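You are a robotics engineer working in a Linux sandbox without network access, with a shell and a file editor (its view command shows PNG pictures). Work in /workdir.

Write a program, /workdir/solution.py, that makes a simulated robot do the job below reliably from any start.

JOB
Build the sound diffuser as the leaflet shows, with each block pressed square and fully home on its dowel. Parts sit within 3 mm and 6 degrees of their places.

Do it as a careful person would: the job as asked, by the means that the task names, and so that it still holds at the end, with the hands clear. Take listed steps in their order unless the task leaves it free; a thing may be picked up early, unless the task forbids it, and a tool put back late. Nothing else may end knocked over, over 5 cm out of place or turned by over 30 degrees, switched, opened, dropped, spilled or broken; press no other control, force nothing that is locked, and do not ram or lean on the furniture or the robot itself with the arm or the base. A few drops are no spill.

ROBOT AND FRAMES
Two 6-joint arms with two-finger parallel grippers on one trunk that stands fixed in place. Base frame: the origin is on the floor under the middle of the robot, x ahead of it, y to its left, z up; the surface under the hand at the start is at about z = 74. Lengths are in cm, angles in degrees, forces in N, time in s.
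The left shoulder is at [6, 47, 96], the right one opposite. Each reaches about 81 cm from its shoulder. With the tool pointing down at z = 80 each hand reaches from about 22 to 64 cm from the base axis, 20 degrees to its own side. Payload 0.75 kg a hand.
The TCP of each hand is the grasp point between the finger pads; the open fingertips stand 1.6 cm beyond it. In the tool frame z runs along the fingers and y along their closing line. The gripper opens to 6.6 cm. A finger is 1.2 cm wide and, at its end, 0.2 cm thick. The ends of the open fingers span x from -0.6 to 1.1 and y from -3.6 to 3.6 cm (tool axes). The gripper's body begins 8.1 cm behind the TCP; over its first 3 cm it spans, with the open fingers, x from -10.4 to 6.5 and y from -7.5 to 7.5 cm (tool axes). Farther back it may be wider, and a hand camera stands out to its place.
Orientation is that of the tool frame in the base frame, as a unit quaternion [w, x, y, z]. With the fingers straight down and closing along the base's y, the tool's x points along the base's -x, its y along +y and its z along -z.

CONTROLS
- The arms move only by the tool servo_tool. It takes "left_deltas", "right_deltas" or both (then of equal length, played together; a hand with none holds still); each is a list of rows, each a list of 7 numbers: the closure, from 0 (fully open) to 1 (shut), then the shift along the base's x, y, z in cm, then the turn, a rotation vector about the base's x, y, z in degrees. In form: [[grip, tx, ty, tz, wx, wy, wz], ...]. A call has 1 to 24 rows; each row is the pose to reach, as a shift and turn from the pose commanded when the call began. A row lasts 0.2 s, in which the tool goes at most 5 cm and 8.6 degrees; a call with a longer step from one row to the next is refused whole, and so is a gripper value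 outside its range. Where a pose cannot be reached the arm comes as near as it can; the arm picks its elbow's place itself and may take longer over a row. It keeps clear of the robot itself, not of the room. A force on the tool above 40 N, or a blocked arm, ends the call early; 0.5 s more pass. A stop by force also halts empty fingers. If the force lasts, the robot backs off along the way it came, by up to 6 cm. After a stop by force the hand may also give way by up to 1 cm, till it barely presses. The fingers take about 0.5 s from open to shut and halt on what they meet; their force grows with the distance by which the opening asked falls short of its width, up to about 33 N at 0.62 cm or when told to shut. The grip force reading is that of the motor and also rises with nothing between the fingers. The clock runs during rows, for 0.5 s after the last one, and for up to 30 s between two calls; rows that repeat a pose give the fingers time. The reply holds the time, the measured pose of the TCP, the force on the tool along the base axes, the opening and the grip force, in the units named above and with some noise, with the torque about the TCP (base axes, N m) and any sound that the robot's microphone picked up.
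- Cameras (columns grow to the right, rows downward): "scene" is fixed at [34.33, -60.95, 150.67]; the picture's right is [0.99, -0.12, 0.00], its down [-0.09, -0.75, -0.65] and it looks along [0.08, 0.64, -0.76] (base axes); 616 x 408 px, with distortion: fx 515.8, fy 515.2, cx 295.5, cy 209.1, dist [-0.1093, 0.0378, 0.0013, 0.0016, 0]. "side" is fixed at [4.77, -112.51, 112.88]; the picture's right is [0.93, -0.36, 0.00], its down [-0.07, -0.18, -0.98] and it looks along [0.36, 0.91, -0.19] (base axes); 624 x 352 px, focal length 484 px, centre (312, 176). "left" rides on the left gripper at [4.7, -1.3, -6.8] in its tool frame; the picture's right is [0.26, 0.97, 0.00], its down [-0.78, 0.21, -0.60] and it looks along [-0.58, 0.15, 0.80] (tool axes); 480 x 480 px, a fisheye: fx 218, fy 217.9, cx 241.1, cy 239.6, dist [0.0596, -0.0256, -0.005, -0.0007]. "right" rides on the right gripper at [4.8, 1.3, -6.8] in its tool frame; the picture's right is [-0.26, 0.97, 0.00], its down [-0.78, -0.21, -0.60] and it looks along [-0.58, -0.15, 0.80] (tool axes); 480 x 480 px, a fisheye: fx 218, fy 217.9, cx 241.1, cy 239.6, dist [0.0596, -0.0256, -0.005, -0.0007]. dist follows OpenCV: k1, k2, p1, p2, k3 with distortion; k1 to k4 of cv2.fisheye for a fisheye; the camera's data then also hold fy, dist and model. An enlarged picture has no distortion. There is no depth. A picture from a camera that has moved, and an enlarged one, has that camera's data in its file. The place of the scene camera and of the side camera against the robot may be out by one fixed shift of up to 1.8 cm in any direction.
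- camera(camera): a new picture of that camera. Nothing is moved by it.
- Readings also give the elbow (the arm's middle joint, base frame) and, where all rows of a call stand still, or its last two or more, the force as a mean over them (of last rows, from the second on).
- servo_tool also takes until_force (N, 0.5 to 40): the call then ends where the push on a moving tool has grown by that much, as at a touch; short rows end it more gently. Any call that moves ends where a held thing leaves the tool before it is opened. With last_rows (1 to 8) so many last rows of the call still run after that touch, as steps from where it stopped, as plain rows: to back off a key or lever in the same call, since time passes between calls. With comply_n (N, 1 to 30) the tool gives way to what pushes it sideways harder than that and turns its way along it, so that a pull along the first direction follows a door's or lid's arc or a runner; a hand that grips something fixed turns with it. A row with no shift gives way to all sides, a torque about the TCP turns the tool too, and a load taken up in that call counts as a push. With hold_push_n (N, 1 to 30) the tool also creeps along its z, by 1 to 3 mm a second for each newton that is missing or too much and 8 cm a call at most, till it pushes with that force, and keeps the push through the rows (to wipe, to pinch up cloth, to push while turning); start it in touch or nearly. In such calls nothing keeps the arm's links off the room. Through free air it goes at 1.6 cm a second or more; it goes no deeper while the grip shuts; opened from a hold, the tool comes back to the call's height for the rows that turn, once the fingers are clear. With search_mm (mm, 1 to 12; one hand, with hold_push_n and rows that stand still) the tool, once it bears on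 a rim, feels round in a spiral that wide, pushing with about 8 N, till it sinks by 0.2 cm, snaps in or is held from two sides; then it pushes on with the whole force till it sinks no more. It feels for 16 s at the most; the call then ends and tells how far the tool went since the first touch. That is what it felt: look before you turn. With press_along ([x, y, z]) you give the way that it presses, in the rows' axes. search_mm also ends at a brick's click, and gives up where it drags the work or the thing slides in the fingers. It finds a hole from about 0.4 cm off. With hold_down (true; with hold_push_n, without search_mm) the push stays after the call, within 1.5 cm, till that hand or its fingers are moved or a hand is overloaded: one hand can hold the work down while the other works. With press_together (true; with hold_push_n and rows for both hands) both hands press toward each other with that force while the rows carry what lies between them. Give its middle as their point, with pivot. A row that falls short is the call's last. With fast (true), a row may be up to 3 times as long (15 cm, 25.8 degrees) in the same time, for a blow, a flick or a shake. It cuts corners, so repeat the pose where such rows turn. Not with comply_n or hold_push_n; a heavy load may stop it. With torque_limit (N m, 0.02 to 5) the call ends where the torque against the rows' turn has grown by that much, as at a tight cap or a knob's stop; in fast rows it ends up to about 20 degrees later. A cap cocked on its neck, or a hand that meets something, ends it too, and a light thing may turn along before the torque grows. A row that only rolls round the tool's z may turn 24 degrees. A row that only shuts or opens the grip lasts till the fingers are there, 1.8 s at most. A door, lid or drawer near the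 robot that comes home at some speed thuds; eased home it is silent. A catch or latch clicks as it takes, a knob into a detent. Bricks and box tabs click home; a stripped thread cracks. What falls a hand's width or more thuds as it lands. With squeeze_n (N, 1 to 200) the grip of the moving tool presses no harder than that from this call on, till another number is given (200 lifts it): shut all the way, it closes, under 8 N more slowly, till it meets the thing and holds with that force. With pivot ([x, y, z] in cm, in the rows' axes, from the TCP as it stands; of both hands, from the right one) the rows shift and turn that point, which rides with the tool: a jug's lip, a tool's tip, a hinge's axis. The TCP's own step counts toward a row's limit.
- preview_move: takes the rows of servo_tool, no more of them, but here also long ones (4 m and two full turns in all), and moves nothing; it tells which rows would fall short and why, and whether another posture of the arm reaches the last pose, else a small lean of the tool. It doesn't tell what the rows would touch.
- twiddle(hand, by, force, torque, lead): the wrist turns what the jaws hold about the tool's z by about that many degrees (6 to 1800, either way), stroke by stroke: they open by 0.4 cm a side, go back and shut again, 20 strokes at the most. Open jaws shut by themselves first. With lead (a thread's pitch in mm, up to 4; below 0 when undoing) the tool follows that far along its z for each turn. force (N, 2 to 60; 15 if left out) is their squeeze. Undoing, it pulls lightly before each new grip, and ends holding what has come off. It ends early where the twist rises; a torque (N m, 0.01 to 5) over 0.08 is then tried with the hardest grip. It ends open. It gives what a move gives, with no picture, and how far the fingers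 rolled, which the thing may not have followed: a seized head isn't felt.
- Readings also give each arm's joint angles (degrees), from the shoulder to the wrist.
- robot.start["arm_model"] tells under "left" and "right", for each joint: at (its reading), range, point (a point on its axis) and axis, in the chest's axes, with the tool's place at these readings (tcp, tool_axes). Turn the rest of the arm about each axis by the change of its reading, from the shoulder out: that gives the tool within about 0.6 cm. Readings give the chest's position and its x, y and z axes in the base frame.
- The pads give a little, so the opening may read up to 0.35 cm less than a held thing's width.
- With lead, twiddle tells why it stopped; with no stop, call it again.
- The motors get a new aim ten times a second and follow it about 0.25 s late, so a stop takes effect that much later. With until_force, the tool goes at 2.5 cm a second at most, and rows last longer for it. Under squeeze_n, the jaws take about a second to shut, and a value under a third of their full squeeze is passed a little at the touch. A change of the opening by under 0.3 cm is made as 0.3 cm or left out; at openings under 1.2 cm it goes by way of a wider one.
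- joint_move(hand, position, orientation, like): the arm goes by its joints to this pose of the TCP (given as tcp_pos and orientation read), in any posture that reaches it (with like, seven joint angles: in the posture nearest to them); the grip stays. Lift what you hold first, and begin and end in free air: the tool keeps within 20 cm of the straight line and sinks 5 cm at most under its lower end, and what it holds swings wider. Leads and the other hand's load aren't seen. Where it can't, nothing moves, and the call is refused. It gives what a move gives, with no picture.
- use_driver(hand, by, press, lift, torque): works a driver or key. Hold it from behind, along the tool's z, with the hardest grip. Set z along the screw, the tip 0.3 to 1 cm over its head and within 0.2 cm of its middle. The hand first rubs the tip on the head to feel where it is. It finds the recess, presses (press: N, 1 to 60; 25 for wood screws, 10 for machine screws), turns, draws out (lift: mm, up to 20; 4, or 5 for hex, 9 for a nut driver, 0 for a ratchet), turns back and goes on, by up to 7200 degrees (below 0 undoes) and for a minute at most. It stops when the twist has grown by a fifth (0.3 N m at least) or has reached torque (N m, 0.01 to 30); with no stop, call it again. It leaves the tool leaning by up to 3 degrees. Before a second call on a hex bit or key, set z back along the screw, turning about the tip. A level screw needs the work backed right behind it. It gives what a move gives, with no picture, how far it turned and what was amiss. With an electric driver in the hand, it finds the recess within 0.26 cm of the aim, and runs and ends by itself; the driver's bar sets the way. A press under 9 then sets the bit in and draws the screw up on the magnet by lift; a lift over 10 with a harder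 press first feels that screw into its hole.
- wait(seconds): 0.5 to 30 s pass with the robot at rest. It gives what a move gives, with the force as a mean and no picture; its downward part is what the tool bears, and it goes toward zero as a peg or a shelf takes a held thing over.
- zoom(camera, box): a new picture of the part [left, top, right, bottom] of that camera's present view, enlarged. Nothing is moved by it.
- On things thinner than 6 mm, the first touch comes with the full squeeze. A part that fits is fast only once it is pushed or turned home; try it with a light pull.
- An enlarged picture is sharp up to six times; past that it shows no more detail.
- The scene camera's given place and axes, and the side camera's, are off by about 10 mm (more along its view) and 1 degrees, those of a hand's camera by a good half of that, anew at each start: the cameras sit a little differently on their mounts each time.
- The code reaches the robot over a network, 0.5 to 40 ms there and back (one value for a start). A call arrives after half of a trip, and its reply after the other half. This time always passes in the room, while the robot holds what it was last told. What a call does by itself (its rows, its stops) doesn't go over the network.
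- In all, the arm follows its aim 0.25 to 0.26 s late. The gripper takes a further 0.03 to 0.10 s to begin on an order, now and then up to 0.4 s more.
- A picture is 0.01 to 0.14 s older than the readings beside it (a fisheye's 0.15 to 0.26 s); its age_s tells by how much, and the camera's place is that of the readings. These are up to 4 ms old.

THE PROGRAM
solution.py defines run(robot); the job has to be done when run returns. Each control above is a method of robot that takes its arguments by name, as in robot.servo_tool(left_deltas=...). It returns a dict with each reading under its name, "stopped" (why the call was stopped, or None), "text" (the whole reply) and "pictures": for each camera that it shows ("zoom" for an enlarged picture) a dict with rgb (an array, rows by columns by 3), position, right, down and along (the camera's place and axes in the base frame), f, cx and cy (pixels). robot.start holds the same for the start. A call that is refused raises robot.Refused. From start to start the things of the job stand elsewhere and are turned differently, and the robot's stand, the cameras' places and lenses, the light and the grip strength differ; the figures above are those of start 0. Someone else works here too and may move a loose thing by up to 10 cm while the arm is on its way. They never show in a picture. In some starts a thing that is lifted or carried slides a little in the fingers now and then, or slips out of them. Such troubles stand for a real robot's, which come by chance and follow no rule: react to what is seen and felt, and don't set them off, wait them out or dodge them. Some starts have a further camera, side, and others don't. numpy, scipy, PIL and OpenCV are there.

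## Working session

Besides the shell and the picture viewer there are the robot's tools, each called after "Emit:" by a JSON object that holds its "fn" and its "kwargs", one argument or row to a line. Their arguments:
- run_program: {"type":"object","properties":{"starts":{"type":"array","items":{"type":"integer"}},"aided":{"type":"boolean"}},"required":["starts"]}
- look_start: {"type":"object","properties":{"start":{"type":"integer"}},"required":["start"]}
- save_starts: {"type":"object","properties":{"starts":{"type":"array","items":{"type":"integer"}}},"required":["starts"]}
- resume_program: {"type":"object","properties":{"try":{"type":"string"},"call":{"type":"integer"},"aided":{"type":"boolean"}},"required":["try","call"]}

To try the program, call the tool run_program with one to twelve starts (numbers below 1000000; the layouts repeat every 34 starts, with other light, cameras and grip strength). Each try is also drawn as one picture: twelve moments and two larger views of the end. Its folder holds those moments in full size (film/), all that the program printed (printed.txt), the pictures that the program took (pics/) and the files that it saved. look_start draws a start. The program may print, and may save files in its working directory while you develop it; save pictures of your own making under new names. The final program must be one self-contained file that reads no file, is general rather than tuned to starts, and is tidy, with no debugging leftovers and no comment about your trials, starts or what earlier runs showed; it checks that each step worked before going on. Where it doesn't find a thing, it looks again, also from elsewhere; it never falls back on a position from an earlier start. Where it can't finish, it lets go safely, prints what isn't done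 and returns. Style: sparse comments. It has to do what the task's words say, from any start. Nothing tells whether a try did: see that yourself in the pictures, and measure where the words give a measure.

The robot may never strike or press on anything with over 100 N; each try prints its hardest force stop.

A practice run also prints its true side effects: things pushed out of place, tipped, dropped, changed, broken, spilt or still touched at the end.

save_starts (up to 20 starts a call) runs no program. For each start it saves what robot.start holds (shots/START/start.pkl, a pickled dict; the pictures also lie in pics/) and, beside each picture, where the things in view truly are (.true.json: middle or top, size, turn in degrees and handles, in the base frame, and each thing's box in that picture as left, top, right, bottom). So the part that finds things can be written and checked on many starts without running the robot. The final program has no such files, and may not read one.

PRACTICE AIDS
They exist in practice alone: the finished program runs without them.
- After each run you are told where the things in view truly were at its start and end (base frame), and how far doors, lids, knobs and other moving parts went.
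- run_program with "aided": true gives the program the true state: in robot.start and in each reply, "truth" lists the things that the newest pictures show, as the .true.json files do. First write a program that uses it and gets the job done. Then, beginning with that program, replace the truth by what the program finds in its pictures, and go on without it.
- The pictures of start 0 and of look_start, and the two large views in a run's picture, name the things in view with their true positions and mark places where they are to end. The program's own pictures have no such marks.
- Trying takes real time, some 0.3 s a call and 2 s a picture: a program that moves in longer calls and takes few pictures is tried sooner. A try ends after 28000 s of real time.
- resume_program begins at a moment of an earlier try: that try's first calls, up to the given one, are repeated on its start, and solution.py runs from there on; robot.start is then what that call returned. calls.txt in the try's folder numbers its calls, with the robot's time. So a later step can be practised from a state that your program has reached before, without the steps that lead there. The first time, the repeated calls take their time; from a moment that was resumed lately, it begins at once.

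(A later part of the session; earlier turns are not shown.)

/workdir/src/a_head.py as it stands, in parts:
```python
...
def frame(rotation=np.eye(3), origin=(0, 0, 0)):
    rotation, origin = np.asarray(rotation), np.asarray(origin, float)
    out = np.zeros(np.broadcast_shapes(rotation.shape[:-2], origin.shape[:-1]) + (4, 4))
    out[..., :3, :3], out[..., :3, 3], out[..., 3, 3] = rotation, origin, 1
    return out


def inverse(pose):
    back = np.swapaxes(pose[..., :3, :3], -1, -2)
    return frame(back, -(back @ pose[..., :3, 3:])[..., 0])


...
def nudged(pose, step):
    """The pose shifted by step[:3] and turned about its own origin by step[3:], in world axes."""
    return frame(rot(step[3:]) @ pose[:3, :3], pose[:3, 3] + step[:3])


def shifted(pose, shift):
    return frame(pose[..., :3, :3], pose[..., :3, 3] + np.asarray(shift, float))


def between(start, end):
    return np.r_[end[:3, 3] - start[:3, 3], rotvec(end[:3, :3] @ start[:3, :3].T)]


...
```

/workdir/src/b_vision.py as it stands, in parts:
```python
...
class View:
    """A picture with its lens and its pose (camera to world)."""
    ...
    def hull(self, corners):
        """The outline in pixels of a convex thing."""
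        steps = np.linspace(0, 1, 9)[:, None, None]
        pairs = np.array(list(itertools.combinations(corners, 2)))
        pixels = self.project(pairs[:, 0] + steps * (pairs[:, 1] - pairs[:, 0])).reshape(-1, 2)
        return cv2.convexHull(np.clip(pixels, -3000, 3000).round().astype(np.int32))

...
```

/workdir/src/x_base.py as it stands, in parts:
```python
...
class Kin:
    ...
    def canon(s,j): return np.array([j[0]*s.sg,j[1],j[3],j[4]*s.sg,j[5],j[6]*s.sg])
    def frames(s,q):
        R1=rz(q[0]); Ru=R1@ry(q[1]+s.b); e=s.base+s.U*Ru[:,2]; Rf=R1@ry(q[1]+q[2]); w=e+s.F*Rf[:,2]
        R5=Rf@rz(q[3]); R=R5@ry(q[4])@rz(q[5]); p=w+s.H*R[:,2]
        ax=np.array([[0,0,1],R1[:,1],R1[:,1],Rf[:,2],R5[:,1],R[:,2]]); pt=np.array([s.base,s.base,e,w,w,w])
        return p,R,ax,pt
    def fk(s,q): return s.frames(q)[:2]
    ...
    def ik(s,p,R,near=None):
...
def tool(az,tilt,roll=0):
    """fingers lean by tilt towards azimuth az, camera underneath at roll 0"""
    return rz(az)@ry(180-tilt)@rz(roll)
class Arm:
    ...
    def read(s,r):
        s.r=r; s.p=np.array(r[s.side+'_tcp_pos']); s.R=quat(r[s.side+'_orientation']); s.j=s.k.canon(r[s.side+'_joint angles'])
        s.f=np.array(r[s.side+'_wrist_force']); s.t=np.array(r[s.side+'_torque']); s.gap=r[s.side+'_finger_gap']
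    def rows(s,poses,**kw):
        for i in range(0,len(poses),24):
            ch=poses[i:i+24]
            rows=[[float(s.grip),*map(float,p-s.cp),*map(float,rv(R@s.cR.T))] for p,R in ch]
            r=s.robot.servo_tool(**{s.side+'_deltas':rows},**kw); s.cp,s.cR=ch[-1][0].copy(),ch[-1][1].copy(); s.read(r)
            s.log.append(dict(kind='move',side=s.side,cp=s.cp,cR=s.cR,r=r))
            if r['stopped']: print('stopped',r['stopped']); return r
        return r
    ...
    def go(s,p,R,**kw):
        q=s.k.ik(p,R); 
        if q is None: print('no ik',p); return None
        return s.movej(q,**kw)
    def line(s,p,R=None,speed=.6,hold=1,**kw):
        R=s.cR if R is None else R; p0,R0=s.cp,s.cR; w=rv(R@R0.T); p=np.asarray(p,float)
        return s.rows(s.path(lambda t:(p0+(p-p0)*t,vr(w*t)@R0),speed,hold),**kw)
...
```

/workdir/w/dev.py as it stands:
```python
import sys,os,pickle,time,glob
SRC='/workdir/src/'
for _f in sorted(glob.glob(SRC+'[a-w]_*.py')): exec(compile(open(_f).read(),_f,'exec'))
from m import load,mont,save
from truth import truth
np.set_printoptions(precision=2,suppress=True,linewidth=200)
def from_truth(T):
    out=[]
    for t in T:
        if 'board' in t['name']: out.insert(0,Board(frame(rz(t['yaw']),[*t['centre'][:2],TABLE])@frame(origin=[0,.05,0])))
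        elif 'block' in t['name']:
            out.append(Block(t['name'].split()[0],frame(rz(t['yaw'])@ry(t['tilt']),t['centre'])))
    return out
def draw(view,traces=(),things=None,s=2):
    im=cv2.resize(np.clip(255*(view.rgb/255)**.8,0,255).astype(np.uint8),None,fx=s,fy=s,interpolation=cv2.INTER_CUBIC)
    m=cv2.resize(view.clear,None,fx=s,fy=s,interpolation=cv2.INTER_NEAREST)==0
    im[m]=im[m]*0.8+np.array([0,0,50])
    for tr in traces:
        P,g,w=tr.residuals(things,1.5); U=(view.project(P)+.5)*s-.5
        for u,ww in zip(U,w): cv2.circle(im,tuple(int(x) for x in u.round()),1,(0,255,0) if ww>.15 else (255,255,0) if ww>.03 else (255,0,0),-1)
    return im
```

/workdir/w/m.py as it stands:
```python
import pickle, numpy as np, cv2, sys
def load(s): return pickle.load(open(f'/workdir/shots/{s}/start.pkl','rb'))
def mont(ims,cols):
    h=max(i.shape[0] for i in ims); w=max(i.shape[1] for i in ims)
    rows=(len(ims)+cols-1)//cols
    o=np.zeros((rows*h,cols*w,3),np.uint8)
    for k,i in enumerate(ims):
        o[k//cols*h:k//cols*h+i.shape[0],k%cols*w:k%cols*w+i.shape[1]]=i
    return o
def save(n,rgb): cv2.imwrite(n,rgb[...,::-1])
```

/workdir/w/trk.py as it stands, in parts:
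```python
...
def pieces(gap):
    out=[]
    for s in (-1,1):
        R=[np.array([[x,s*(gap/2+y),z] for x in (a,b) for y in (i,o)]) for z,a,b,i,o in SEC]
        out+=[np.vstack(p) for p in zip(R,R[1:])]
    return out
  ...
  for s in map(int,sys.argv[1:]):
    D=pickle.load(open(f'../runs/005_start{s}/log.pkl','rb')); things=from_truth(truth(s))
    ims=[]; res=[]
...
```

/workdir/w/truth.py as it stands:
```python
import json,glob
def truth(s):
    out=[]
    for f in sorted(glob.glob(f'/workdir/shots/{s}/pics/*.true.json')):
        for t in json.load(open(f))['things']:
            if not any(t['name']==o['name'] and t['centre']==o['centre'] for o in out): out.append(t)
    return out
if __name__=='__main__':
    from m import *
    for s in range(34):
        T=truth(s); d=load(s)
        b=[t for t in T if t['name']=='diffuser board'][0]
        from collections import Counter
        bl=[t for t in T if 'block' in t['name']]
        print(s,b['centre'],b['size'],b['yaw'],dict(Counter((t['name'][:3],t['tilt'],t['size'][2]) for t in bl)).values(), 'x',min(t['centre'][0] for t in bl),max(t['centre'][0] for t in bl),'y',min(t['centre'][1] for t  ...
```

View /workdir/w/a.png

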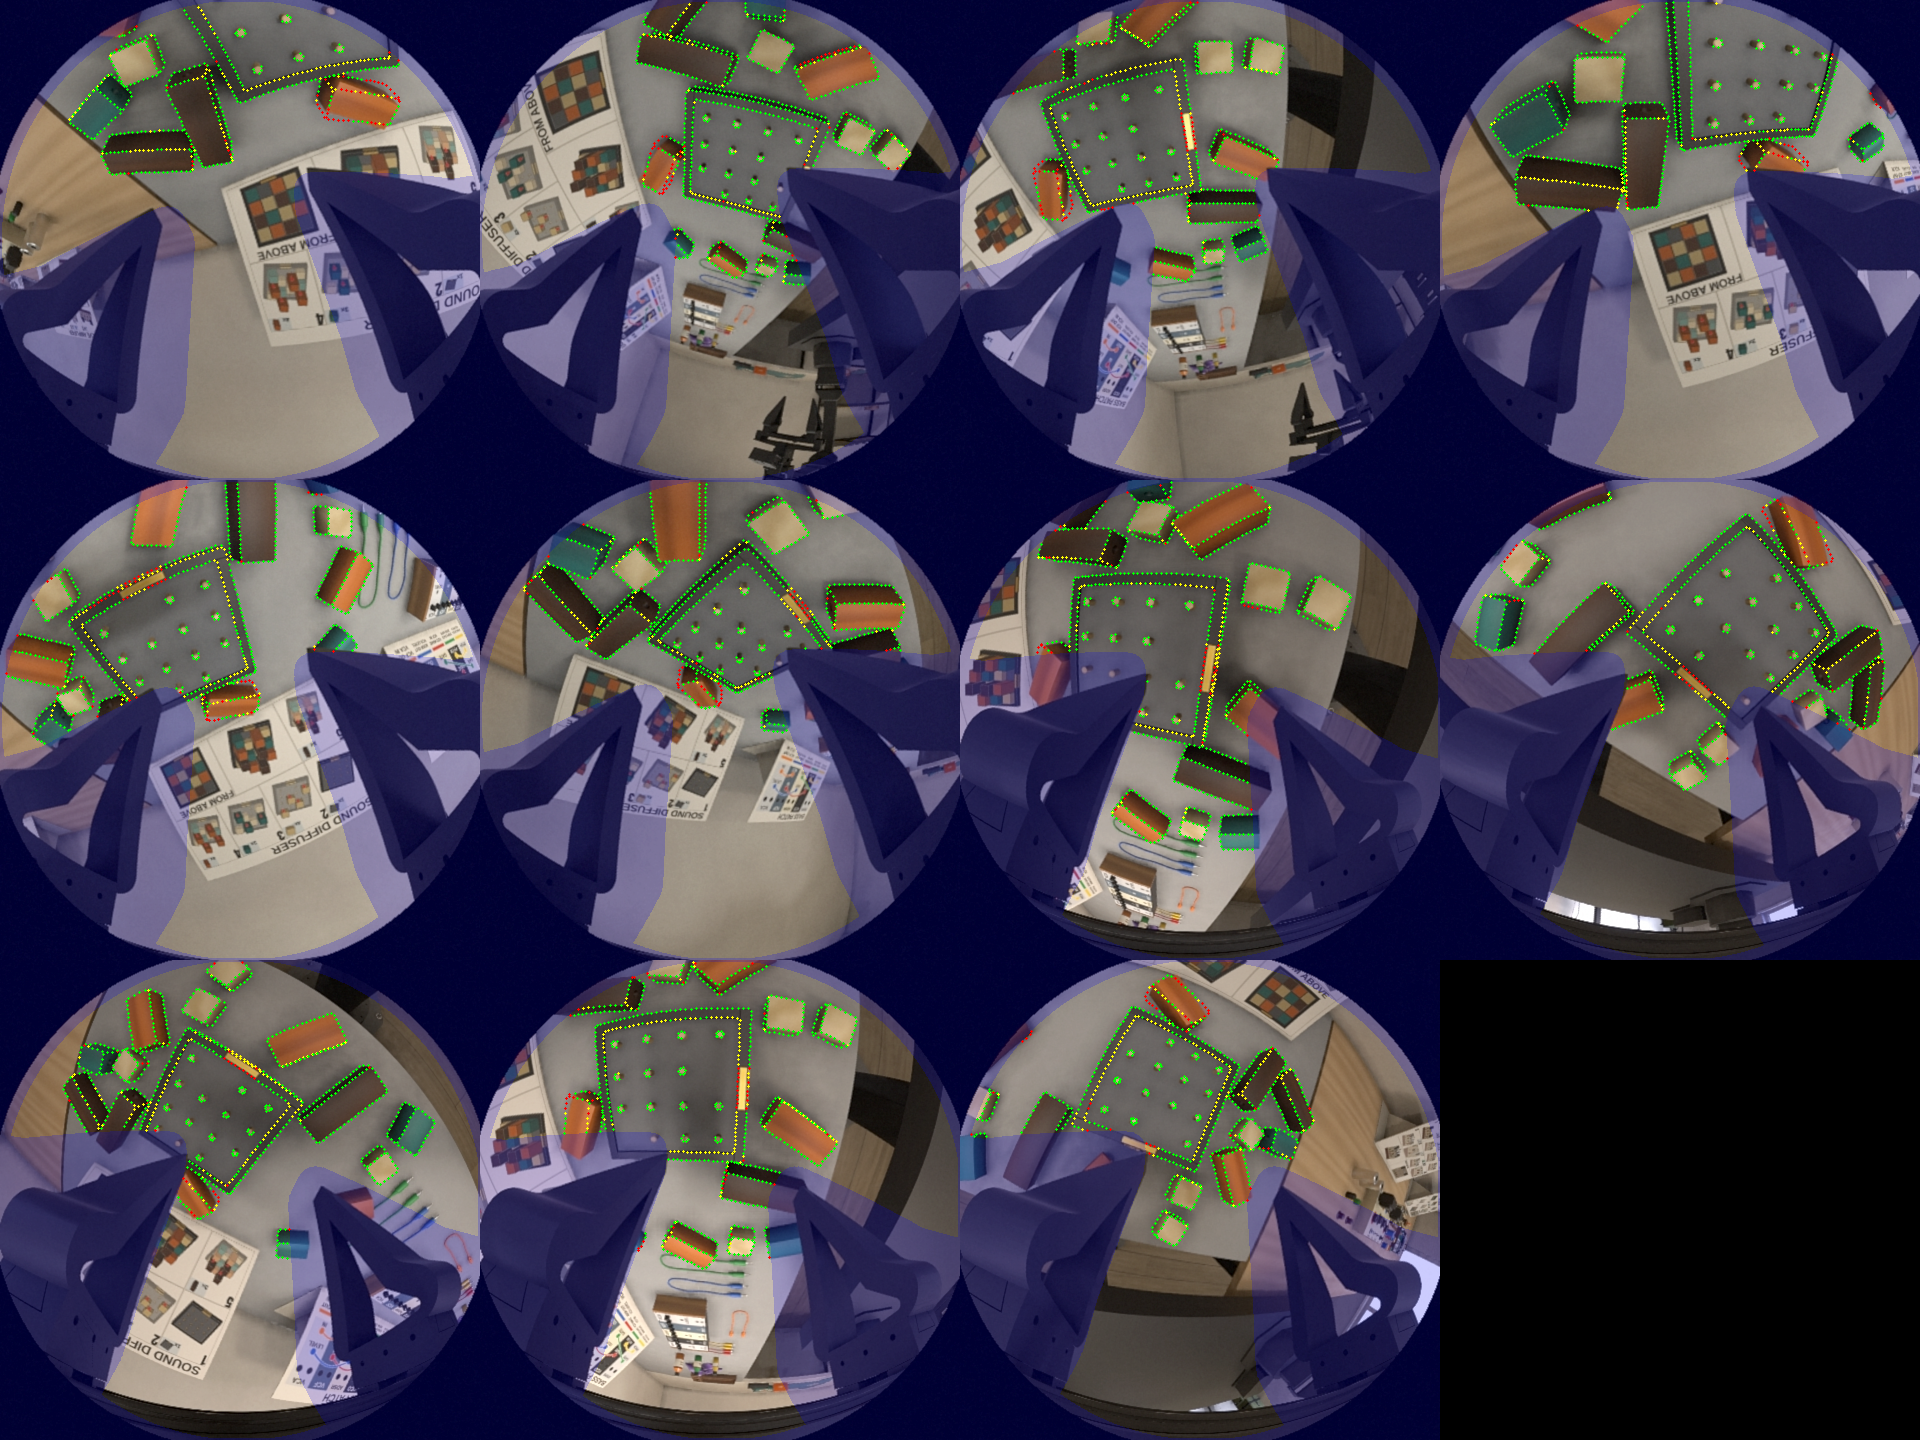

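```bash
cd /workdir/w; for s in 6 9 16; do python trk.py $s > t$s.txt; awk '{for(i=1;i<=NF;i++) if($i=="sup") printf "%s ",$(i+1)} END{print ""}' t$s.txt; cp a.png a$s.png; done
cat > cal.py <<'EOF'
from dev import *
from scipy.optimize import least_squares
ns={}; exec(open('../src/x_base.py').read().split("class Arm")[0],ns); Kin=ns['Kin']
for s in (0,6,9,16):
  R=pickle.load(open(f'trk{s}.pkl','rb'))
  for side in ('right','left'):
    k=Kin(side); E=[r for r in R if r['e']['side']==side and r['sup']>.6]
    Q=np.array([k.canon(r['e']['r'][side+'_joint angles']) for r in E])
    def grav(q):
        p,Rr,ax,pt=k.frames(q); pts=[((pt[1]+pt[2])/2,.8,1),((pt[2]+pt[3])/2,.7,2),(p-11*Rr[:,2]-1.5*Rr[:,0],.9,5)]
        return np.array([sum(m*np.cross(c-pt[j],[0,0,-9.8])@ax[j] for c,m,l in pts if l>=j)/100 for j in range(6)])
    G=np.array([grav(q) for q in Q])
    D=np.sign(np.diff(np.vstack([Q[:1],Q]),axis=0))
    def model(x,mode):
        out=[]
        for r,q,g,d in zip(E,Q,G,D):
            dq=x[:6]+(x[12:18]*g if mode>0 else 0)+(x[18:24]*d if mode>1 else 0)+(x[24:30]*np.tanh(g/.05) if mode>2 else 0)
            T=frame(*k.fk(q+dq)[::-1])@inverse(frame(*k.fk(q)[::-1]))@r['read']
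            T=shifted(T,x[30:33]) if mode>3 else T
            C=T@nudged(r['mount'],x[6:12]); out.append(between(C,r['pose']))
        return np.array(out)
    for mode in range(5):
        f=least_squares(lambda x:np.r_[(model(x,mode)/[.07,.07,.07,.2,.2,.2]).ravel(),x/np.r_[[3]*6,[.5]*3,[1]*3,[2]*18,[1]*3]],np.zeros(33),loss='soft_l1')
        e=model(f.x,mode); print(s,side,len(E),mode,'rms',np.sqrt((e**2).mean(0)))
    x=f.x; print('   off',x[:6],'mount',x[6:12],'\n   comp',x[12:18],'dir',x[18:24],'gsign',x[24:30],x[30:])
EOF
python cal.py
```

```text
0.85 0.87 0.92 0.90 0.93 0.92 0.92 0.91 0.91 0.92 0.91 0.88 0.89 0.90 0.89 0.93 0.89 0.82 0.92 0.88 0.89 0.94 0.90 0.90 0.88 0.88 0.95 0.91 0.94 0.89 0.94 0.89 0.92 0.90 0.91 0.90 0.90 0.89 0.88 0.93 0.95 0.92 0.94 0.89 
0.95 0.93 0.89 0.95 0.94 0.98 0.94 0.94 0.95 0.92 0.90 0.90 0.90 0.94 0.91 0.94 0.91 0.94 0.95 0.93 0.88 0.92 0.90 0.96 0.92 0.94 0.93 0.87 0.92 0.92 0.93 0.90 0.92 0.93 0.91 0.95 0.92 0.94 0.94 0.91 0.87 0.96 0.94 0.96 
0.90 0.90 0.94 0.89 0.91 0.90 0.89 0.84 0.90 0.93 0.89 0.89 0.87 0.88 0.86 0.89 0.90 0.88 0.87 0.90 0.88 0.88 0.90 0.87 0.90 0.91 0.93 0.90 0.88 0.87 0.93 0.91 0.91 0.92 0.89 0.90 0.89 0.89 0.94 0.91 0.96 0.85 0.90 0.89 
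0 right 22 0 rms [0.1  0.05 0.06 0.16 0.13 0.15]
0 right 22 1 rms [0.1  0.05 0.05 0.14 0.15 0.13]
0 right 22 2 rms [0.09 0.05 0.05 0.13 0.15 0.1 ]
0 right 22 3 rms [0.09 0.05 0.05 0.13 0.15 0.1 ]
0 right 22 4 rms [0.08 0.04 0.05 0.09 0.11 0.08]
   off [-0.98 -0.08 -0.21  3.01  0.27  1.19] mount [-0.73  0.27  0.34 -0.16 -0.56  0.09] 
   comp [-0.   -0.01  0.05  0.35 -0.14  0.02] dir [-0.   -0.03 -0.04 -0.04 -0.05 -0.1 ] gsign [-0.   -0.03 -0.09 -0.02  0.07 -0.02] [ 0.06 -0.32  0.06]
0 left 22 0 rms [0.06 0.06 0.06 0.11 0.15 0.22]
0 left 22 1 rms [0.06 0.06 0.05 0.12 0.14 0.2 ]
0 left 22 2 rms [0.06 0.05 0.04 0.12 0.13 0.15]
0 left 22 3 rms [0.06 0.05 0.04 0.13 0.13 0.14]
0 left 22 4 rms [0.04 0.03 0.04 0.11 0.12 0.14]
   off [-0.16  0.07 -0.44  0.4  -0.82  1.84] mount [ 0.65 -0.72 -0.29 -0.05 -0.54  0.26] 
   comp [-0.    0.01  0.17  0.34  0.21  0.16] dir [ 0.01 -0.06 -0.07 -0.02 -0.04 -0.12] gsign [-0.    0.03 -0.19 -0.01 -0.03 -0.1 ] [-0.36  0.07  0.28]
6 right 22 0 rms [0.12 0.16 0.14 0.19 0.28 0.15]
6 right 22 1 rms [0.13 0.16 0.08 0.22 0.25 0.14]
6 right 22 2 rms [0.11 0.16 0.08 0.22 0.25 0.12]
6 right 22 3 rms [0.11 0.16 0.08 0.22 0.25 0.12]
6 right 22 4 rms [0.07 0.05 0.06 0.12 0.18 0.09]
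   off [-0.25  0.31 -0.05  0.35 -1.63 -4.13] mount [ 0.35 -0.29 -0.25  0.68  0.22 -0.13] 
   comp [ 0.   -0.02 -0.01  0.31  0.4  -0.  ] dir [ 0.    0.   -0.02 -0.04 -0.04 -0.14] gsign [-0.    0.14 -0.02  0.05 -0.02  0.07] [-0.85 -0.12  0.44]
6 left 22 0 rms [0.05 0.11 0.08 0.11 0.14 0.21]
6 left 22 1 rms [0.05 0.11 0.07 0.12 0.14 0.2 ]
6 left 22 2 rms [0.05 0.11 0.05 0.11 0.11 0.18]
6 left 22 3 rms [0.05 0.11 0.05 0.11 0.11 0.18]
6 left 22 4 rms [0.04 0.06 0.05 0.1  0.12 0.16]
   off [-1.03  0.09 -0.28  3.3   0.7  -1.04] mount [ 0.87 -0.15 -0.41 -0.58 -0.52 -0.1 ] 
   comp [ 0.    0.02  0.16  0.12  0.14 -0.16] dir [-0.02 -0.07 -0.05 -0.04 -0.   -0.09] gsign [-0.    0.04 -0.13  0.03 -0.03 -0.11] [ 0.28 -0.1   0.4 ]
9 right 22 0 rms [0.05 0.06 0.04 0.11 0.11 0.13]
9 right 22 1 rms [0.05 0.06 0.04 0.11 0.09 0.13]
9 right 22 2 rms [0.05 0.06 0.03 0.12 0.09 0.09]
9 right 22 3 rms [0.05 0.06 0.03 0.12 0.09 0.08]
9 right 22 4 rms [0.04 0.04 0.03 0.09 0.07 0.08]
   off [-0.54 -0.32  0.55  1.38  0.09 -1.7 ] mount [-0.45  0.28  0.48  0.04 -0.32 -0.31] 
   comp [ 0.    0.01 -0.07  0.01  0.08 -0.14] dir [-0.01 -0.02 -0.04 -0.04 -0.05 -0.1 ] gsign [-0.   -0.14  0.24 -0.01  0.    0.09] [ 0.27 -0.06  0.02]
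9 left 22 0 rms [0.08 0.11 0.06 0.15 0.1  0.14]
9 left 22 1 rms [0.08 0.11 0.05 0.15 0.1  0.13]
9 left 22 2 rms [0.07 0.09 0.06 0.15 0.09 0.08]
9 left 22 3 rms [0.07 0.09 0.06 0.14 0.09 0.08]
9 left 22 4 rms [0.05 0.05 0.04 0.12 0.08 0.07]
   off [ 1.01  0.15  0.51 -2.98 -0.12  2.29] mount [-0.14  0.24 -0.37 -0.3  -0.07  0.14] 
   comp [ 0.   -0.01 -0.25 -0.34  0.82 -0.01] dir [ 0.   -0.01 -0.03 -0.01 -0.01 -0.14] gsign [-0.    0.07  0.22  0.05 -0.36  0.05] [-0.3   0.28  0.34]
16 right 22 0 rms [0.15 0.19 0.13 0.16 0.17 0.2 ]
16 right 22 1 rms [0.14 0.2  0.05 0.17 0.17 0.18]
16 right 22 2 rms [0.14 0.19 0.05 0.17 0.17 0.16]
16 right 22 3 rms [0.14 0.19 0.05 0.17 0.17 0.17]
16 right 22 4 rms [0.06 0.05 0.03 0.09 0.12 0.06]
   off [-1.65 -0.2   0.49  4.75 -1.27  0.26] mount [-0.92  0.02  0.38  0.45 -0.14  0.02] 
   comp [-0.    0.01 -0.13 -0.25 -0.   -0.14] dir [-0.01 -0.   -0.05 -0.07 -0.04 -0.09] gsign [-0.   -0.09  0.22  0.01  0.01 -0.04] [-0.64 -0.34  0.15]
16 left 22 0 rms [0.06 0.06 0.04 0.14 0.16 0.18]
16 left 22 1 rms [0.06 0.05 0.04 0.15 0.16 0.17]
16 left 22 2 rms [0.06 0.05 0.04 0.13 0.15 0.15]
16 left 22 3 rms [0.06 0.05 0.04 0.12 0.15 0.15]
16 left 22 4 rms [0.06 0.04 0.04 0.09 0.13 0.1 ]
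   off [-0.08 -0.06  0.4  -0.15  0.21  0.  ] mount [-0.32  0.07  1.13  0.15 -0.19  0.01] 
   comp [ 0.    0.01 -0.15  0.39  0.53 -0.36] dir [-0.02  0.01 -0.03 -0.03  0.02 -0.12] gsign [-0.   -0.02  0.18 -0.05 -0.05 -0.01] [0.2  0.13 0.17]
```

```bash
cd /workdir/w; cat > play.py <<'EOF'
from dev import *
import matplotlib; matplotlib.use('Agg'); import matplotlib.pyplot as plt
ns={}; exec(open('../src/x_base.py').read().split("class Arm")[0],ns); Kin=ns['Kin']; quat=ns['quat']
fig,ax=plt.subplots(4,6,figsize=(20,12))
for i,s in enumerate((0,6,9,16)):
  L=pickle.load(open(f'../runs/005_start{s}/log.pkl','rb'))['log']
  for side in ('right','left'):
    k=Kin(side); M=[e for e in L if e['kind']=='pic' and e['side']==side]
    Q=np.array([k.canon(e['r'][side+'_joint angles']) for e in M]); C=np.array([k.ik(e['cp'],e['cR'],q) for e,q in zip(M,Q)])
    for j in range(6): ax[i,j].plot(np.diff(C[:,j]),(Q-C)[1:,j],'.'); ax[i,j].grid(True)
plt.tight_layout(); plt.savefig('a.png',dpi=80)
e=M[3]; print(e['r']['text']); print({k:v for k,v in e['pic'].items() if k!='rgb'})
EOF
python play.py
```

```text
Traceback (most recent call last):
  File "/workdir/w/play.py", line 2, in <module>
    import matplotlib; matplotlib.use('Agg'); import matplotlib.pyplot as plt
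    ^^^^^^^^^^^^^^^^^
ModuleNotFoundError: No module named 'matplotlib'
```

```bash
cd /workdir/w; cat >> m.py <<'EOF'
def plot(series,w=320,h=220,title='',line=False):
    im=np.full((h,w,3),255,np.uint8); X=np.concatenate([s[0] for s in series]); Y=np.concatenate([s[1] for s in series])
    x0,x1,y0,y1=X.min(),X.max(),Y.min(),Y.max(); x1+=1e-6; y1+=1e-6
    f=lambda x,y:(int(10+(x-x0)/(x1-x0)*(w-20)),int(h-10-(y-y0)/(y1-y0)*(h-30)))
    cv2.line(im,f(0,y0),f(0,y1),(200,200,200)); cv2.line(im,f(x0,0),f(x1,0),(200,200,200))
    for s,c in zip(series,[(220,0,0),(0,0,220),(0,150,0),(0,0,0),(200,0,200),(0,180,180)]):
        for x,y in zip(*s): cv2.circle(im,f(x,y),2,c,-1)
        if line: cv2.polylines(im,[np.array([f(x,y) for x,y in zip(*s)])],False,c)
    cv2.putText(im,f'{title} x{x0:.1f}..{x1:.1f} y{y0:.2f}..{y1:.2f}',(2,12),0,.42,(0,0,0)); cv2.rectangle(im,(0,0),(w-1,h-1),(0,0,0))
    return im
EOF
cat > play.py <<'EOF'
from dev import *
from m import plot
ns={}; exec(open('../src/x_base.py').read().split("class Arm")[0],ns); Kin=ns['Kin']; quat=ns['quat']
ims=[]
for i,s in enumerate((0,6,9,16)):
  L=pickle.load(open(f'../runs/005_start{s}/log.pkl','rb'))['log']; S=[[] for _ in range(6)]
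  for side in ('right','left'):
    k=Kin(side); M=[e for e in L if e['kind']=='pic' and e['side']==side]
    Q=np.array([k.canon(e['r'][side+'_joint angles']) for e in M]); C=np.array([k.ik(e['cp'],e['cR'],q) for e,q in zip(M,Q)])
    for j in range(6): S[j].append((np.diff(C[:,j]),(Q-C)[1:,j]))
  ims+=[plot(x,title=f'j{j}') for j,x in enumerate(S)]
save('a.png',mont(ims,6))
e=M[3]; print(e['r']['text']); print({k:v for k,v in e['pic'].items() if k!='rgb'})
EOF
python play.py
```

```text
clock: 108.3
left_tcp_pos: [49.69, 10.29, 97.71]
left_orientation: [0.073, 0.505, 0.856, -0.085]
left_wrist_force: [-15.2, 12.7, -5.0]
left_torque: [-0.2, -0.11, 0.05]
left_finger_gap: 6.6
left_finger_force: 0.1
left_joint angles: [37.0, 39.8, 0.0, 46.5, 8.8, 84.3, -24.3]
left_elbow: [25.0, 32.7, 115.21]
right_tcp_pos: [24.98, -29.9, 104.44]
right_orientation: [-0.007, -0.345, 0.939, 0.006]
right_wrist_force: [3.0, 3.3, 0.7]
right_torque: [-0.04, 0.09, 0.06]
right_finger_gap: 6.6
right_finger_force: 0.0
right_joint angles: [41.3, -19.2, 0.0, 112.7, 0.9, 86.9, 0.8]
right_elbow: [2.81, -49.8, 126.29]
left joints allow a turn about the tool's z of: [150.0, -200.0]
chest position: [0.01, -0.01, 96.0]
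chest axes: [[1.0, 0.0, 0.0], [0.0, 1.0, 0.0], [0.0, 0.0, 1.0]]
{'position': array([ 46.01,  15.18, 103.32]), 'right': array([ 0.72,  0.68, -0.12]), 'down': array([ 0.53, -0.43,  0.73]), 'along': array([ 0.44, -0.6 , -0.67]), 'f': 218.0, 'cx': 241.1, 'cy': 239.6, 'fy': 217.9, 'dist': array([ 0.06, -0.03, -0.01, -0.  ]), 'model': 'fisheye', 'age_s': 0.242}
```

View /workdir/w/a.png

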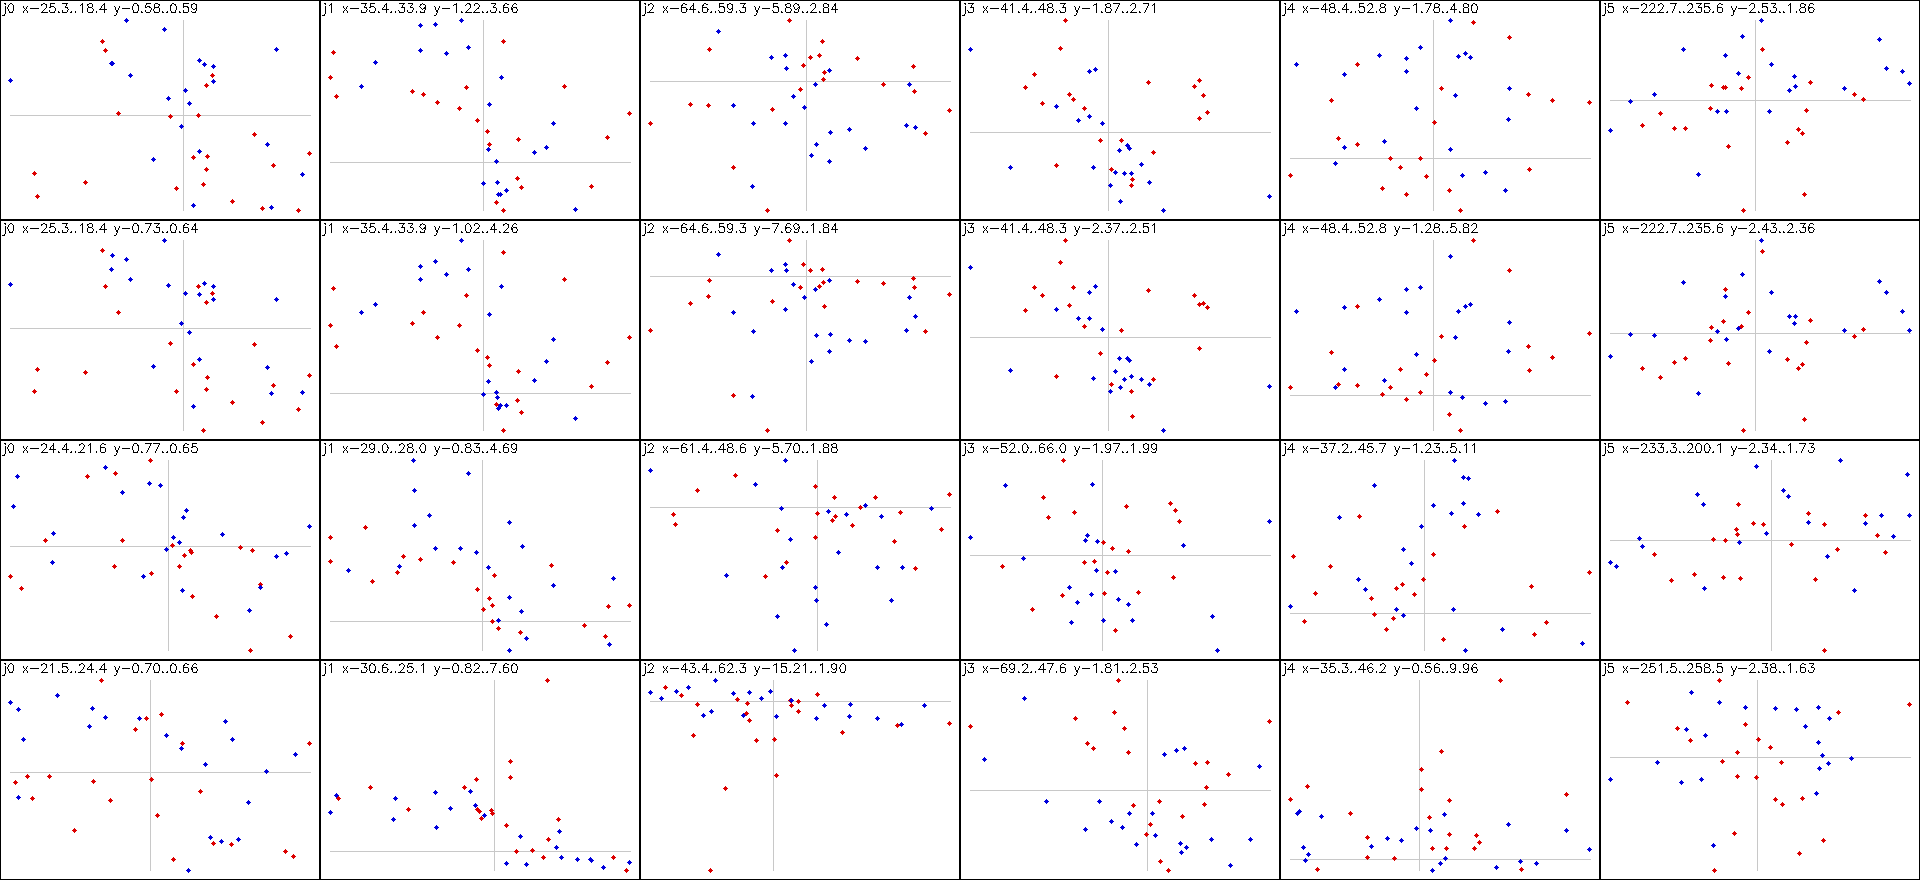

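```bash
cd /workdir/src; cat > x4.py <<'EOF'
def toq(R):
    q=Rot.from_matrix(R).as_quat(); return [float(q[3]),*map(float,q[:3])]
def run(robot):
    log=[]; A={h:Arm(robot,h,log) for h in ('left','right')}
    rng=np.random.default_rng(1)
    for h in ('right','left'):
        a=A[h]; sg=a.k.sg
        for base,R in (([40,-16*sg,95],tool(45*sg,0,30)),([48,-12*sg,92],tool(40*sg,25,-20))):
            p=np.array(base,float)
            r=robot.joint_move(hand=h,position=list(p),orientation=toq(R)); a.read(r); a.cp,a.cR=p,R
            log.append(dict(kind='jm',side=h,cp=p,cR=R,r=r))
            q0=a.k.ik(p,R); q=q0.copy()
            for i in range(45):
                sc=[.3,1,4][rng.integers(3)]
                q2=q+sc*rng.uniform(-1,1,6)*(rng.random(6)<.7)-0.15*(q-q0)*(sc>1)
                qa=q.copy(); a.rows([a.k.fk(qa+(q2-qa)*t) for t in ((.5,1,1) if sc<2 else (.2,.45,.7,.9,1,1))]); q=q2
                log[-1]['q']=q.copy()
                if i%9==8:
                    r=robot.wait(seconds=2); log.append(dict(kind='wait',side=h,r=r,q=q.copy()))
        a.go([25,-30*sg,104],tool(40*sg,0))
    pickle.dump(dict(log=log,start=robot.start),open('log.pkl','wb'))
EOF
cat x_base.py x4.py > ../solution.py
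```

```text
(no output)
```

Emit:
{"fn": "run_program", "kwargs": {
  "starts": [0,9],
  "aided": true
}}

```text
start 0: the program ran to its end; ended at 295 s after 206 calls; force stops 0; side effects: none; picture: runs/009_start0/film.png
truly, at the start (base frame, cm): diffuser board middle [48.9, -1.5, 75.7], turned -90.0 degrees; cream block middle [48.8, -17.8, 75.5], turned 75.0 degrees; cream block middle [29.3, -10.8, 75.5], turned -103.0 degrees; cream block middle [35.7, -10.8, 75.5], turned 87.0 degrees; cream block middle [38.6, 23.5, 75.5], turned -7.0 degrees; teal block middle [50.4, -25.0, 76.0], turned -85.0 degrees; teal block middle [31.1, 22.5, 76.0], turned 17.0 degrees; teal block middle [60.2, 23.9, 76.0], turned -53.0 degrees; orange block middle [47.7, 24.9, 76.0], turned -33.0 degrees; orange block middle [41.0, -17.9, 76.0], turned -139.0 degrees; orange block middle [32.5, 3.3, 76.0], turned 151.0 degrees; orange block middle [62.7, 2.6, 76.0], turned -109.0 degrees; brown block middle [36.0, 12.1, 76.0], turned -11.0 degrees; brown block middle [58.9, -15.6, 76.0], turned -12.0 degrees; brown block middle [59.6, -24.6, 76.0], turned 60.0 degrees; green plug middle [38.1, 30.5, 74.6], turned -90.0 degrees
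truly, at the end (base frame, cm): diffuser board middle [48.9, -1.5, 75.7], turned -90.0 degrees; cream block middle [48.8, -17.8, 75.5], turned 75.0 degrees; cream block middle [29.3, -10.8, 75.5], turned -103.0 degrees; cream block middle [35.7, -10.8, 75.5], turned 87.0 degrees; cream block middle [38.6, 23.5, 75.5], turned -7.0 degrees; teal block middle [50.4, -25.0, 76.0], turned -85.0 degrees; teal block middle [31.1, 22.5, 76.0], turned 17.0 degrees; teal block middle [60.2, 23.9, 76.0], turned -53.0 degrees; orange block middle [47.7, 24.9, 76.0], turned -33.0 degrees; orange block middle [41.0, -17.9, 76.0], turned -139.0 degrees; orange block middle [32.5, 3.3, 76.0], turned 151.0 degrees; orange block middle [62.7, 2.6, 76.0], turned -109.0 degrees; brown block middle [36.0, 12.1, 76.0], turned -11.0 degrees; brown block middle [58.9, -15.6, 76.0], turned -12.0 degrees; brown block middle [59.6, -24.6, 76.0], turned 60.0 degrees; green plug middle [38.1, 30.5, 74.6], turned -90.0 degrees

start 9: the program ran to its end; ended at 295 s after 206 calls; force stops 0; side effects: none; picture: runs/009_start9/film.png
truly, at the start (base frame, cm): diffuser board middle [48.9, -6.5, 75.7], turned -90.0 degrees; cream block middle [34.0, -34.4, 75.5], turned 51.0 degrees; cream block middle [31.8, -25.2, 75.5], turned -39.0 degrees; cream block middle [29.1, 8.8, 75.5], turned 2.0 degrees; cream block middle [57.5, 11.3, 75.5], turned -133.0 degrees; teal block middle [62.7, -30.8, 76.0], turned 172.0 degrees; teal block middle [30.6, 16.3, 76.0], turned -129.0 degrees; teal block middle [64.4, -9.0, 76.0], turned 130.0 degrees; orange block middle [50.3, 20.2, 76.0], turned -62.0 degrees; orange block middle [53.6, -37.1, 76.0], turned 18.0 degrees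; orange block middle [41.7, 10.1, 76.0], turned -26.0 degrees; orange block middle [42.7, 20.6, 76.0], turned -104.0 degrees; brown block middle [31.5, -6.2, 76.0], turned -115.0 degrees; brown block middle [59.3, -22.5, 76.0], turned -22.0 degrees; brown block middle [44.0, -25.2, 76.0], turned 93.0 degrees; green plug middle [38.0, 27.9, 74.6], turned -97.0 degrees
truly, at the end (base frame, cm): diffuser board middle [48.9, -6.5, 75.7], turned -90.0 degrees; cream block middle [34.0, -34.4, 75.5], turned 51.0 degrees; cream block middle [31.8, -25.2, 75.5], turned -39.0 degrees; cream block middle [29.1, 8.8, 75.5], turned 2.0 degrees; cream block middle [57.5, 11.3, 75.5], turned -133.0 degrees; teal block middle [62.7, -30.8, 76.0], turned 172.0 degrees; teal block middle [30.6, 16.3, 76.0], turned -129.0 degrees; teal block middle [64.4, -9.0, 76.0], turned 130.0 degrees; orange block middle [50.3, 20.2, 76.0], turned -62.0 degrees; orange block middle [53.6, -37.1, 76.0], turned 18.0 degrees; orange block middle [41.7, 10.1, 76.0], turned -26.0 degrees; orange block middle [42.7, 20.6, 76.0], turned -104.0 degrees; brown block middle [31.5, -6.2, 76.0], turned -115.0 degrees; brown block middle [59.3, -22.5, 76.0], turned -22.0 degrees; brown block middle [44.0, -25.2, 76.0], turned 93.0 degrees; green plug middle [38.1, 29.5, 74.6], turned -88.0 degrees
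```

```bash
cd /workdir/w; cat > play.py <<'EOF'
from dev import *
from m import plot
from scipy.optimize import least_squares
ns={}; exec(open('../src/x_base.py').read().split("class Arm")[0],ns); Kin=ns['Kin']; quat=ns['quat']
ims=[]
for s in (0,9):
  L=pickle.load(open(f'../runs/009_start{s}/log.pkl','rb'))['log']
  segs=[]
  for e in L:
    if e['kind']=='jm': segs.append([]); print(e['r'][e['side']+'_tcp_pos'],e['cp'])
    elif 'q' in e: segs[-1].append(e)
  for M in segs:
    side=M[0]['side']; k=Kin(side)
    Q=np.array([k.canon(e['r'][side+'_joint angles']) for e in M]); C=np.array([e['q'] for e in M]); W=np.array([e['kind']=='wait' for e in M])
    out=[]
    for j in range(6):
        def sim(x):
            p=np.clip(Q[:-1,j],C[1:,j]+x[0]-x[1],C[1:,j]+x[0]+x[1]); return p-Q[1:,j]
        f=least_squares(sim,[np.mean(Q[:,j]-C[:,j]),np.std(Q[:,j]-C[:,j])],loss='soft_l1',f_scale=.1)
        out.append('%5.2f %4.2f (%.2f)'%(*f.x,np.sqrt((f.fun**2).mean())))
        if s==0: ims.append(plot([((C[1:,j]-Q[:-1,j])[~W[1:]],(Q-C)[1:,j][~W[1:]]),((C[1:,j]-Q[:-1,j])[W[1:]],(Q-C)[1:,j][W[1:]])],title=f'j{j}'))
    print(s,side[0],' | '.join(out))
save('a.png',mont(ims,6))
EOF
python play.py
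```

```text
[39.84, -15.92, 94.88] [ 40. -16.  95.]
[47.81, -11.92, 91.85] [ 48. -12.  92.]
[39.91, 16.0, 94.77] [40. 16. 95.]
[47.61, 12.11, 89.39] [48. 12. 92.]
0 r -0.02 0.16 (0.08) |  1.42 1.19 (0.10) |  0.20 0.38 (0.14) | -0.04 0.22 (0.11) |  0.10 0.23 (0.13) | -0.07 0.20 (0.09)
0 r  0.02 0.18 (0.07) |  1.61 1.23 (0.10) |  0.19 0.43 (0.16) | -0.08 0.13 (0.14) |  0.17 0.19 (0.17) | -0.01 0.14 (0.17)
0 l -0.00 0.16 (0.05) |  1.52 1.33 (0.10) |  0.31 0.32 (0.14) |  0.04 0.10 (0.09) |  0.02 0.22 (0.14) |  0.03 0.14 (0.11)
0 l  0.03 0.12 (0.06) |  1.54 1.28 (0.09) |  0.28 0.40 (0.14) | -0.02 0.09 (0.13) |  0.09 0.18 (0.18) |  0.08 0.10 (0.15)
[39.74, -16.52, 94.45] [ 40. -16.  95.]
[47.78, -12.0, 91.68] [ 48. -12.  92.]
[39.8, 15.86, 94.87] [40. 16. 95.]
[47.61, 12.1, 89.53] [48. 12. 92.]
9 r -0.02 0.16 (0.07) |  1.48 0.98 (0.08) |  0.18 0.33 (0.13) |  0.02 0.13 (0.15) |  0.16 0.16 (0.11) | -0.04 0.22 (0.14)
9 r  0.02 0.19 (0.08) |  1.54 1.08 (0.07) |  0.17 0.39 (0.08) | -0.05 0.06 (0.16) |  0.27 0.31 (0.17) | -0.04 0.15 (0.17)
9 l  0.01 0.17 (0.07) |  1.43 1.16 (0.07) |  0.20 0.41 (0.08) |  0.01 0.15 (0.11) |  0.02 0.23 (0.16) |  0.05 0.22 (0.12)
9 l  0.02 0.14 (0.07) |  1.54 1.09 (0.09) |  0.15 0.31 (0.14) |  0.08 0.17 (0.20) |  0.06 0.28 (0.18) |  0.04 0.16 (0.18)
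```

View /workdir/w/a.png

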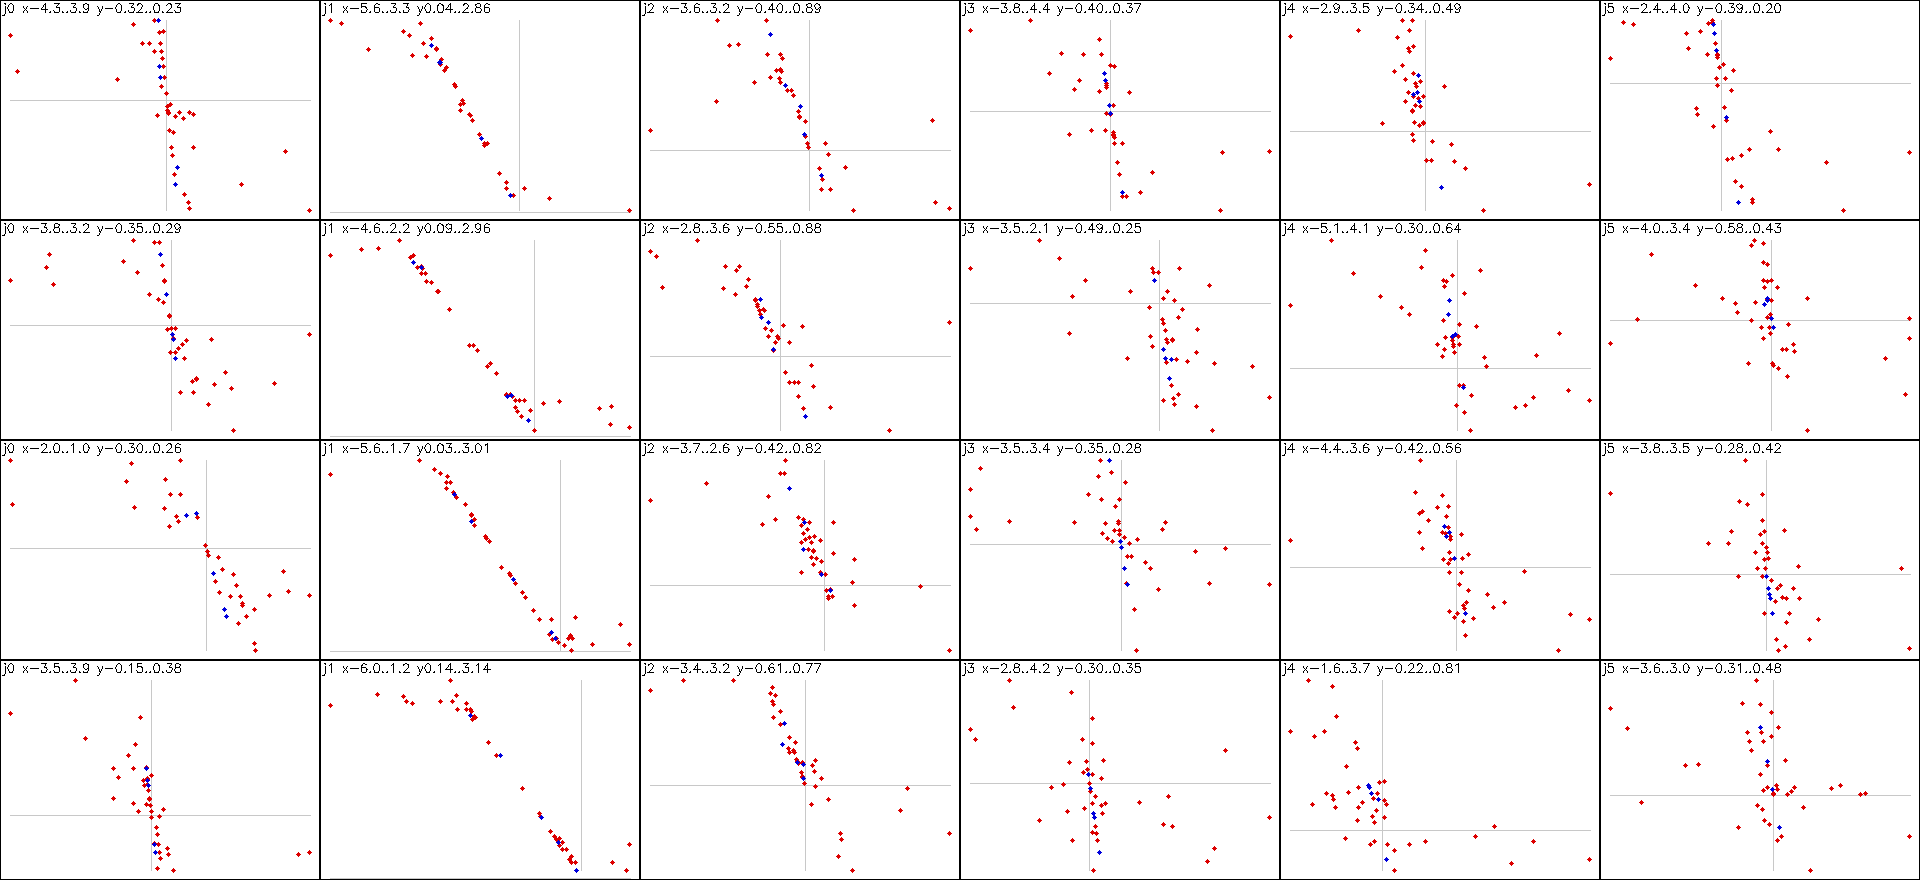

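```bash
cd /workdir/w; cat > cal2.py <<'EOF'
from trk import *
from scipy.optimize import least_squares
ns={}; exec(open('../src/x_base.py').read().split("class Arm")[0],ns); Kin=ns['Kin']
ims=[]; OUTS=[]
for s in (0,6,9,16):
  R=pickle.load(open(f'trk{s}.pkl','rb'))
  for side in ('right','left'):
    k=Kin(side); E=[r for r in R if r['e']['side']==side and r['sup']>.6]
    Q=np.array([k.canon(r['e']['r'][side+'_joint angles']) for r in E])
    def model(x):
        out=[]; k2=Kin(side); k2.U+=x[15]; k2.F+=x[16]
        for r,q in zip(E,Q):
            T=frame(*k2.fk(q+x[:6])[::-1])@inverse(frame(*k.fk(q)[::-1]))@r['read']
            C=shifted(T,x[12:15])@nudged(r['mount'],x[6:12]); out.append(between(C,r['pose']))
        return np.array(out)
    f=least_squares(lambda x:np.r_[(model(x)/[.06,.06,.06,.15,.15,.15]).ravel(),x/np.r_[[3]*6,[.5]*3,[.4]*3,[.6]*3,[.3]*2]],np.zeros(17),loss='soft_l1')
    x=f.x; print(s,side,np.sqrt((model(x)**2).mean(0)),x[:6],x[6:12],x[12:])
    v=View(E[0]['e']['pic']); v.pose=nudged(np.mean([r['mount'] for r in E],0),x[6:12])
    v.rgb=np.median([r['e']['pic']['rgb'] for r in E],0).astype(np.float32); OUTS.append((side,v.pose,v.rgb,E[0]['e']['pic']))
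    im=np.clip(255*(v.rgb/160)**.6,0,255).astype(np.uint8)
    for p in pieces(6.6): cv2.polylines(im,[v.hull(p)],True,(0,255,0))
    ims.append(im[150:])
save('a.png',mont(ims,4)); pickle.dump(OUTS,open('mounts.pkl','wb'))
EOF
python cal2.py
```

```text
0 right [0.07 0.05 0.05 0.12 0.14 0.13] [-1.   -0.17 -0.05  3.    0.24  1.24] [-0.73  0.27  0.28 -0.15 -0.51  0.02] [ 0.09 -0.26  0.07 -0.06 -0.  ]
0 left [0.04 0.04 0.05 0.1  0.14 0.2 ] [-0.09  0.12 -0.03  0.36 -0.67  2.13] [ 0.65 -0.73 -0.36 -0.06 -0.53  0.04] [-0.39  0.01  0.12 -0.01  0.01]
6 right [0.07 0.05 0.06 0.14 0.2  0.14] [-0.29  0.3  -0.03  0.36 -1.66 -4.26] [ 0.36 -0.28 -0.32  0.66  0.31 -0.02] [-0.88 -0.1   0.43 -0.03  0.05]
6 left [0.05 0.07 0.07 0.1  0.15 0.2 ] [-0.94 -0.02  0.24  3.26  0.96 -1.01] [ 0.87 -0.13 -0.44 -0.57 -0.53 -0.01] [ 0.28 -0.24  0.17 -0.08  0.03]
9 right [0.04 0.04 0.04 0.09 0.09 0.11] [-0.53 -0.36  0.5   1.37  0.11 -1.93] [-0.46  0.3   0.5   0.04 -0.32 -0.05] [ 0.22 -0.11  0.01  0.06  0.02]
9 left [0.05 0.05 0.05 0.14 0.1  0.13] [ 0.98  0.02 -0.18 -2.97 -0.25  2.37] [-0.14  0.23 -0.38 -0.31 -0.07  0.02] [-0.29  0.32  0.31 -0.03  0.06]
16 right [0.06 0.05 0.03 0.1  0.14 0.12] [-1.65 -0.13  0.17  4.73 -1.26  0.29] [-0.94  0.02  0.33  0.43 -0.18  0.01] [-0.55 -0.24  0.11 -0.01 -0.13]
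16 left [0.06 0.05 0.04 0.11 0.14 0.14] [-0.11 -0.    0.02 -0.16  0.22 -0.02] [-0.32  0.07  1.08  0.13 -0.16  0.01] [ 0.25  0.12  0.19 -0.05 -0.03]
```

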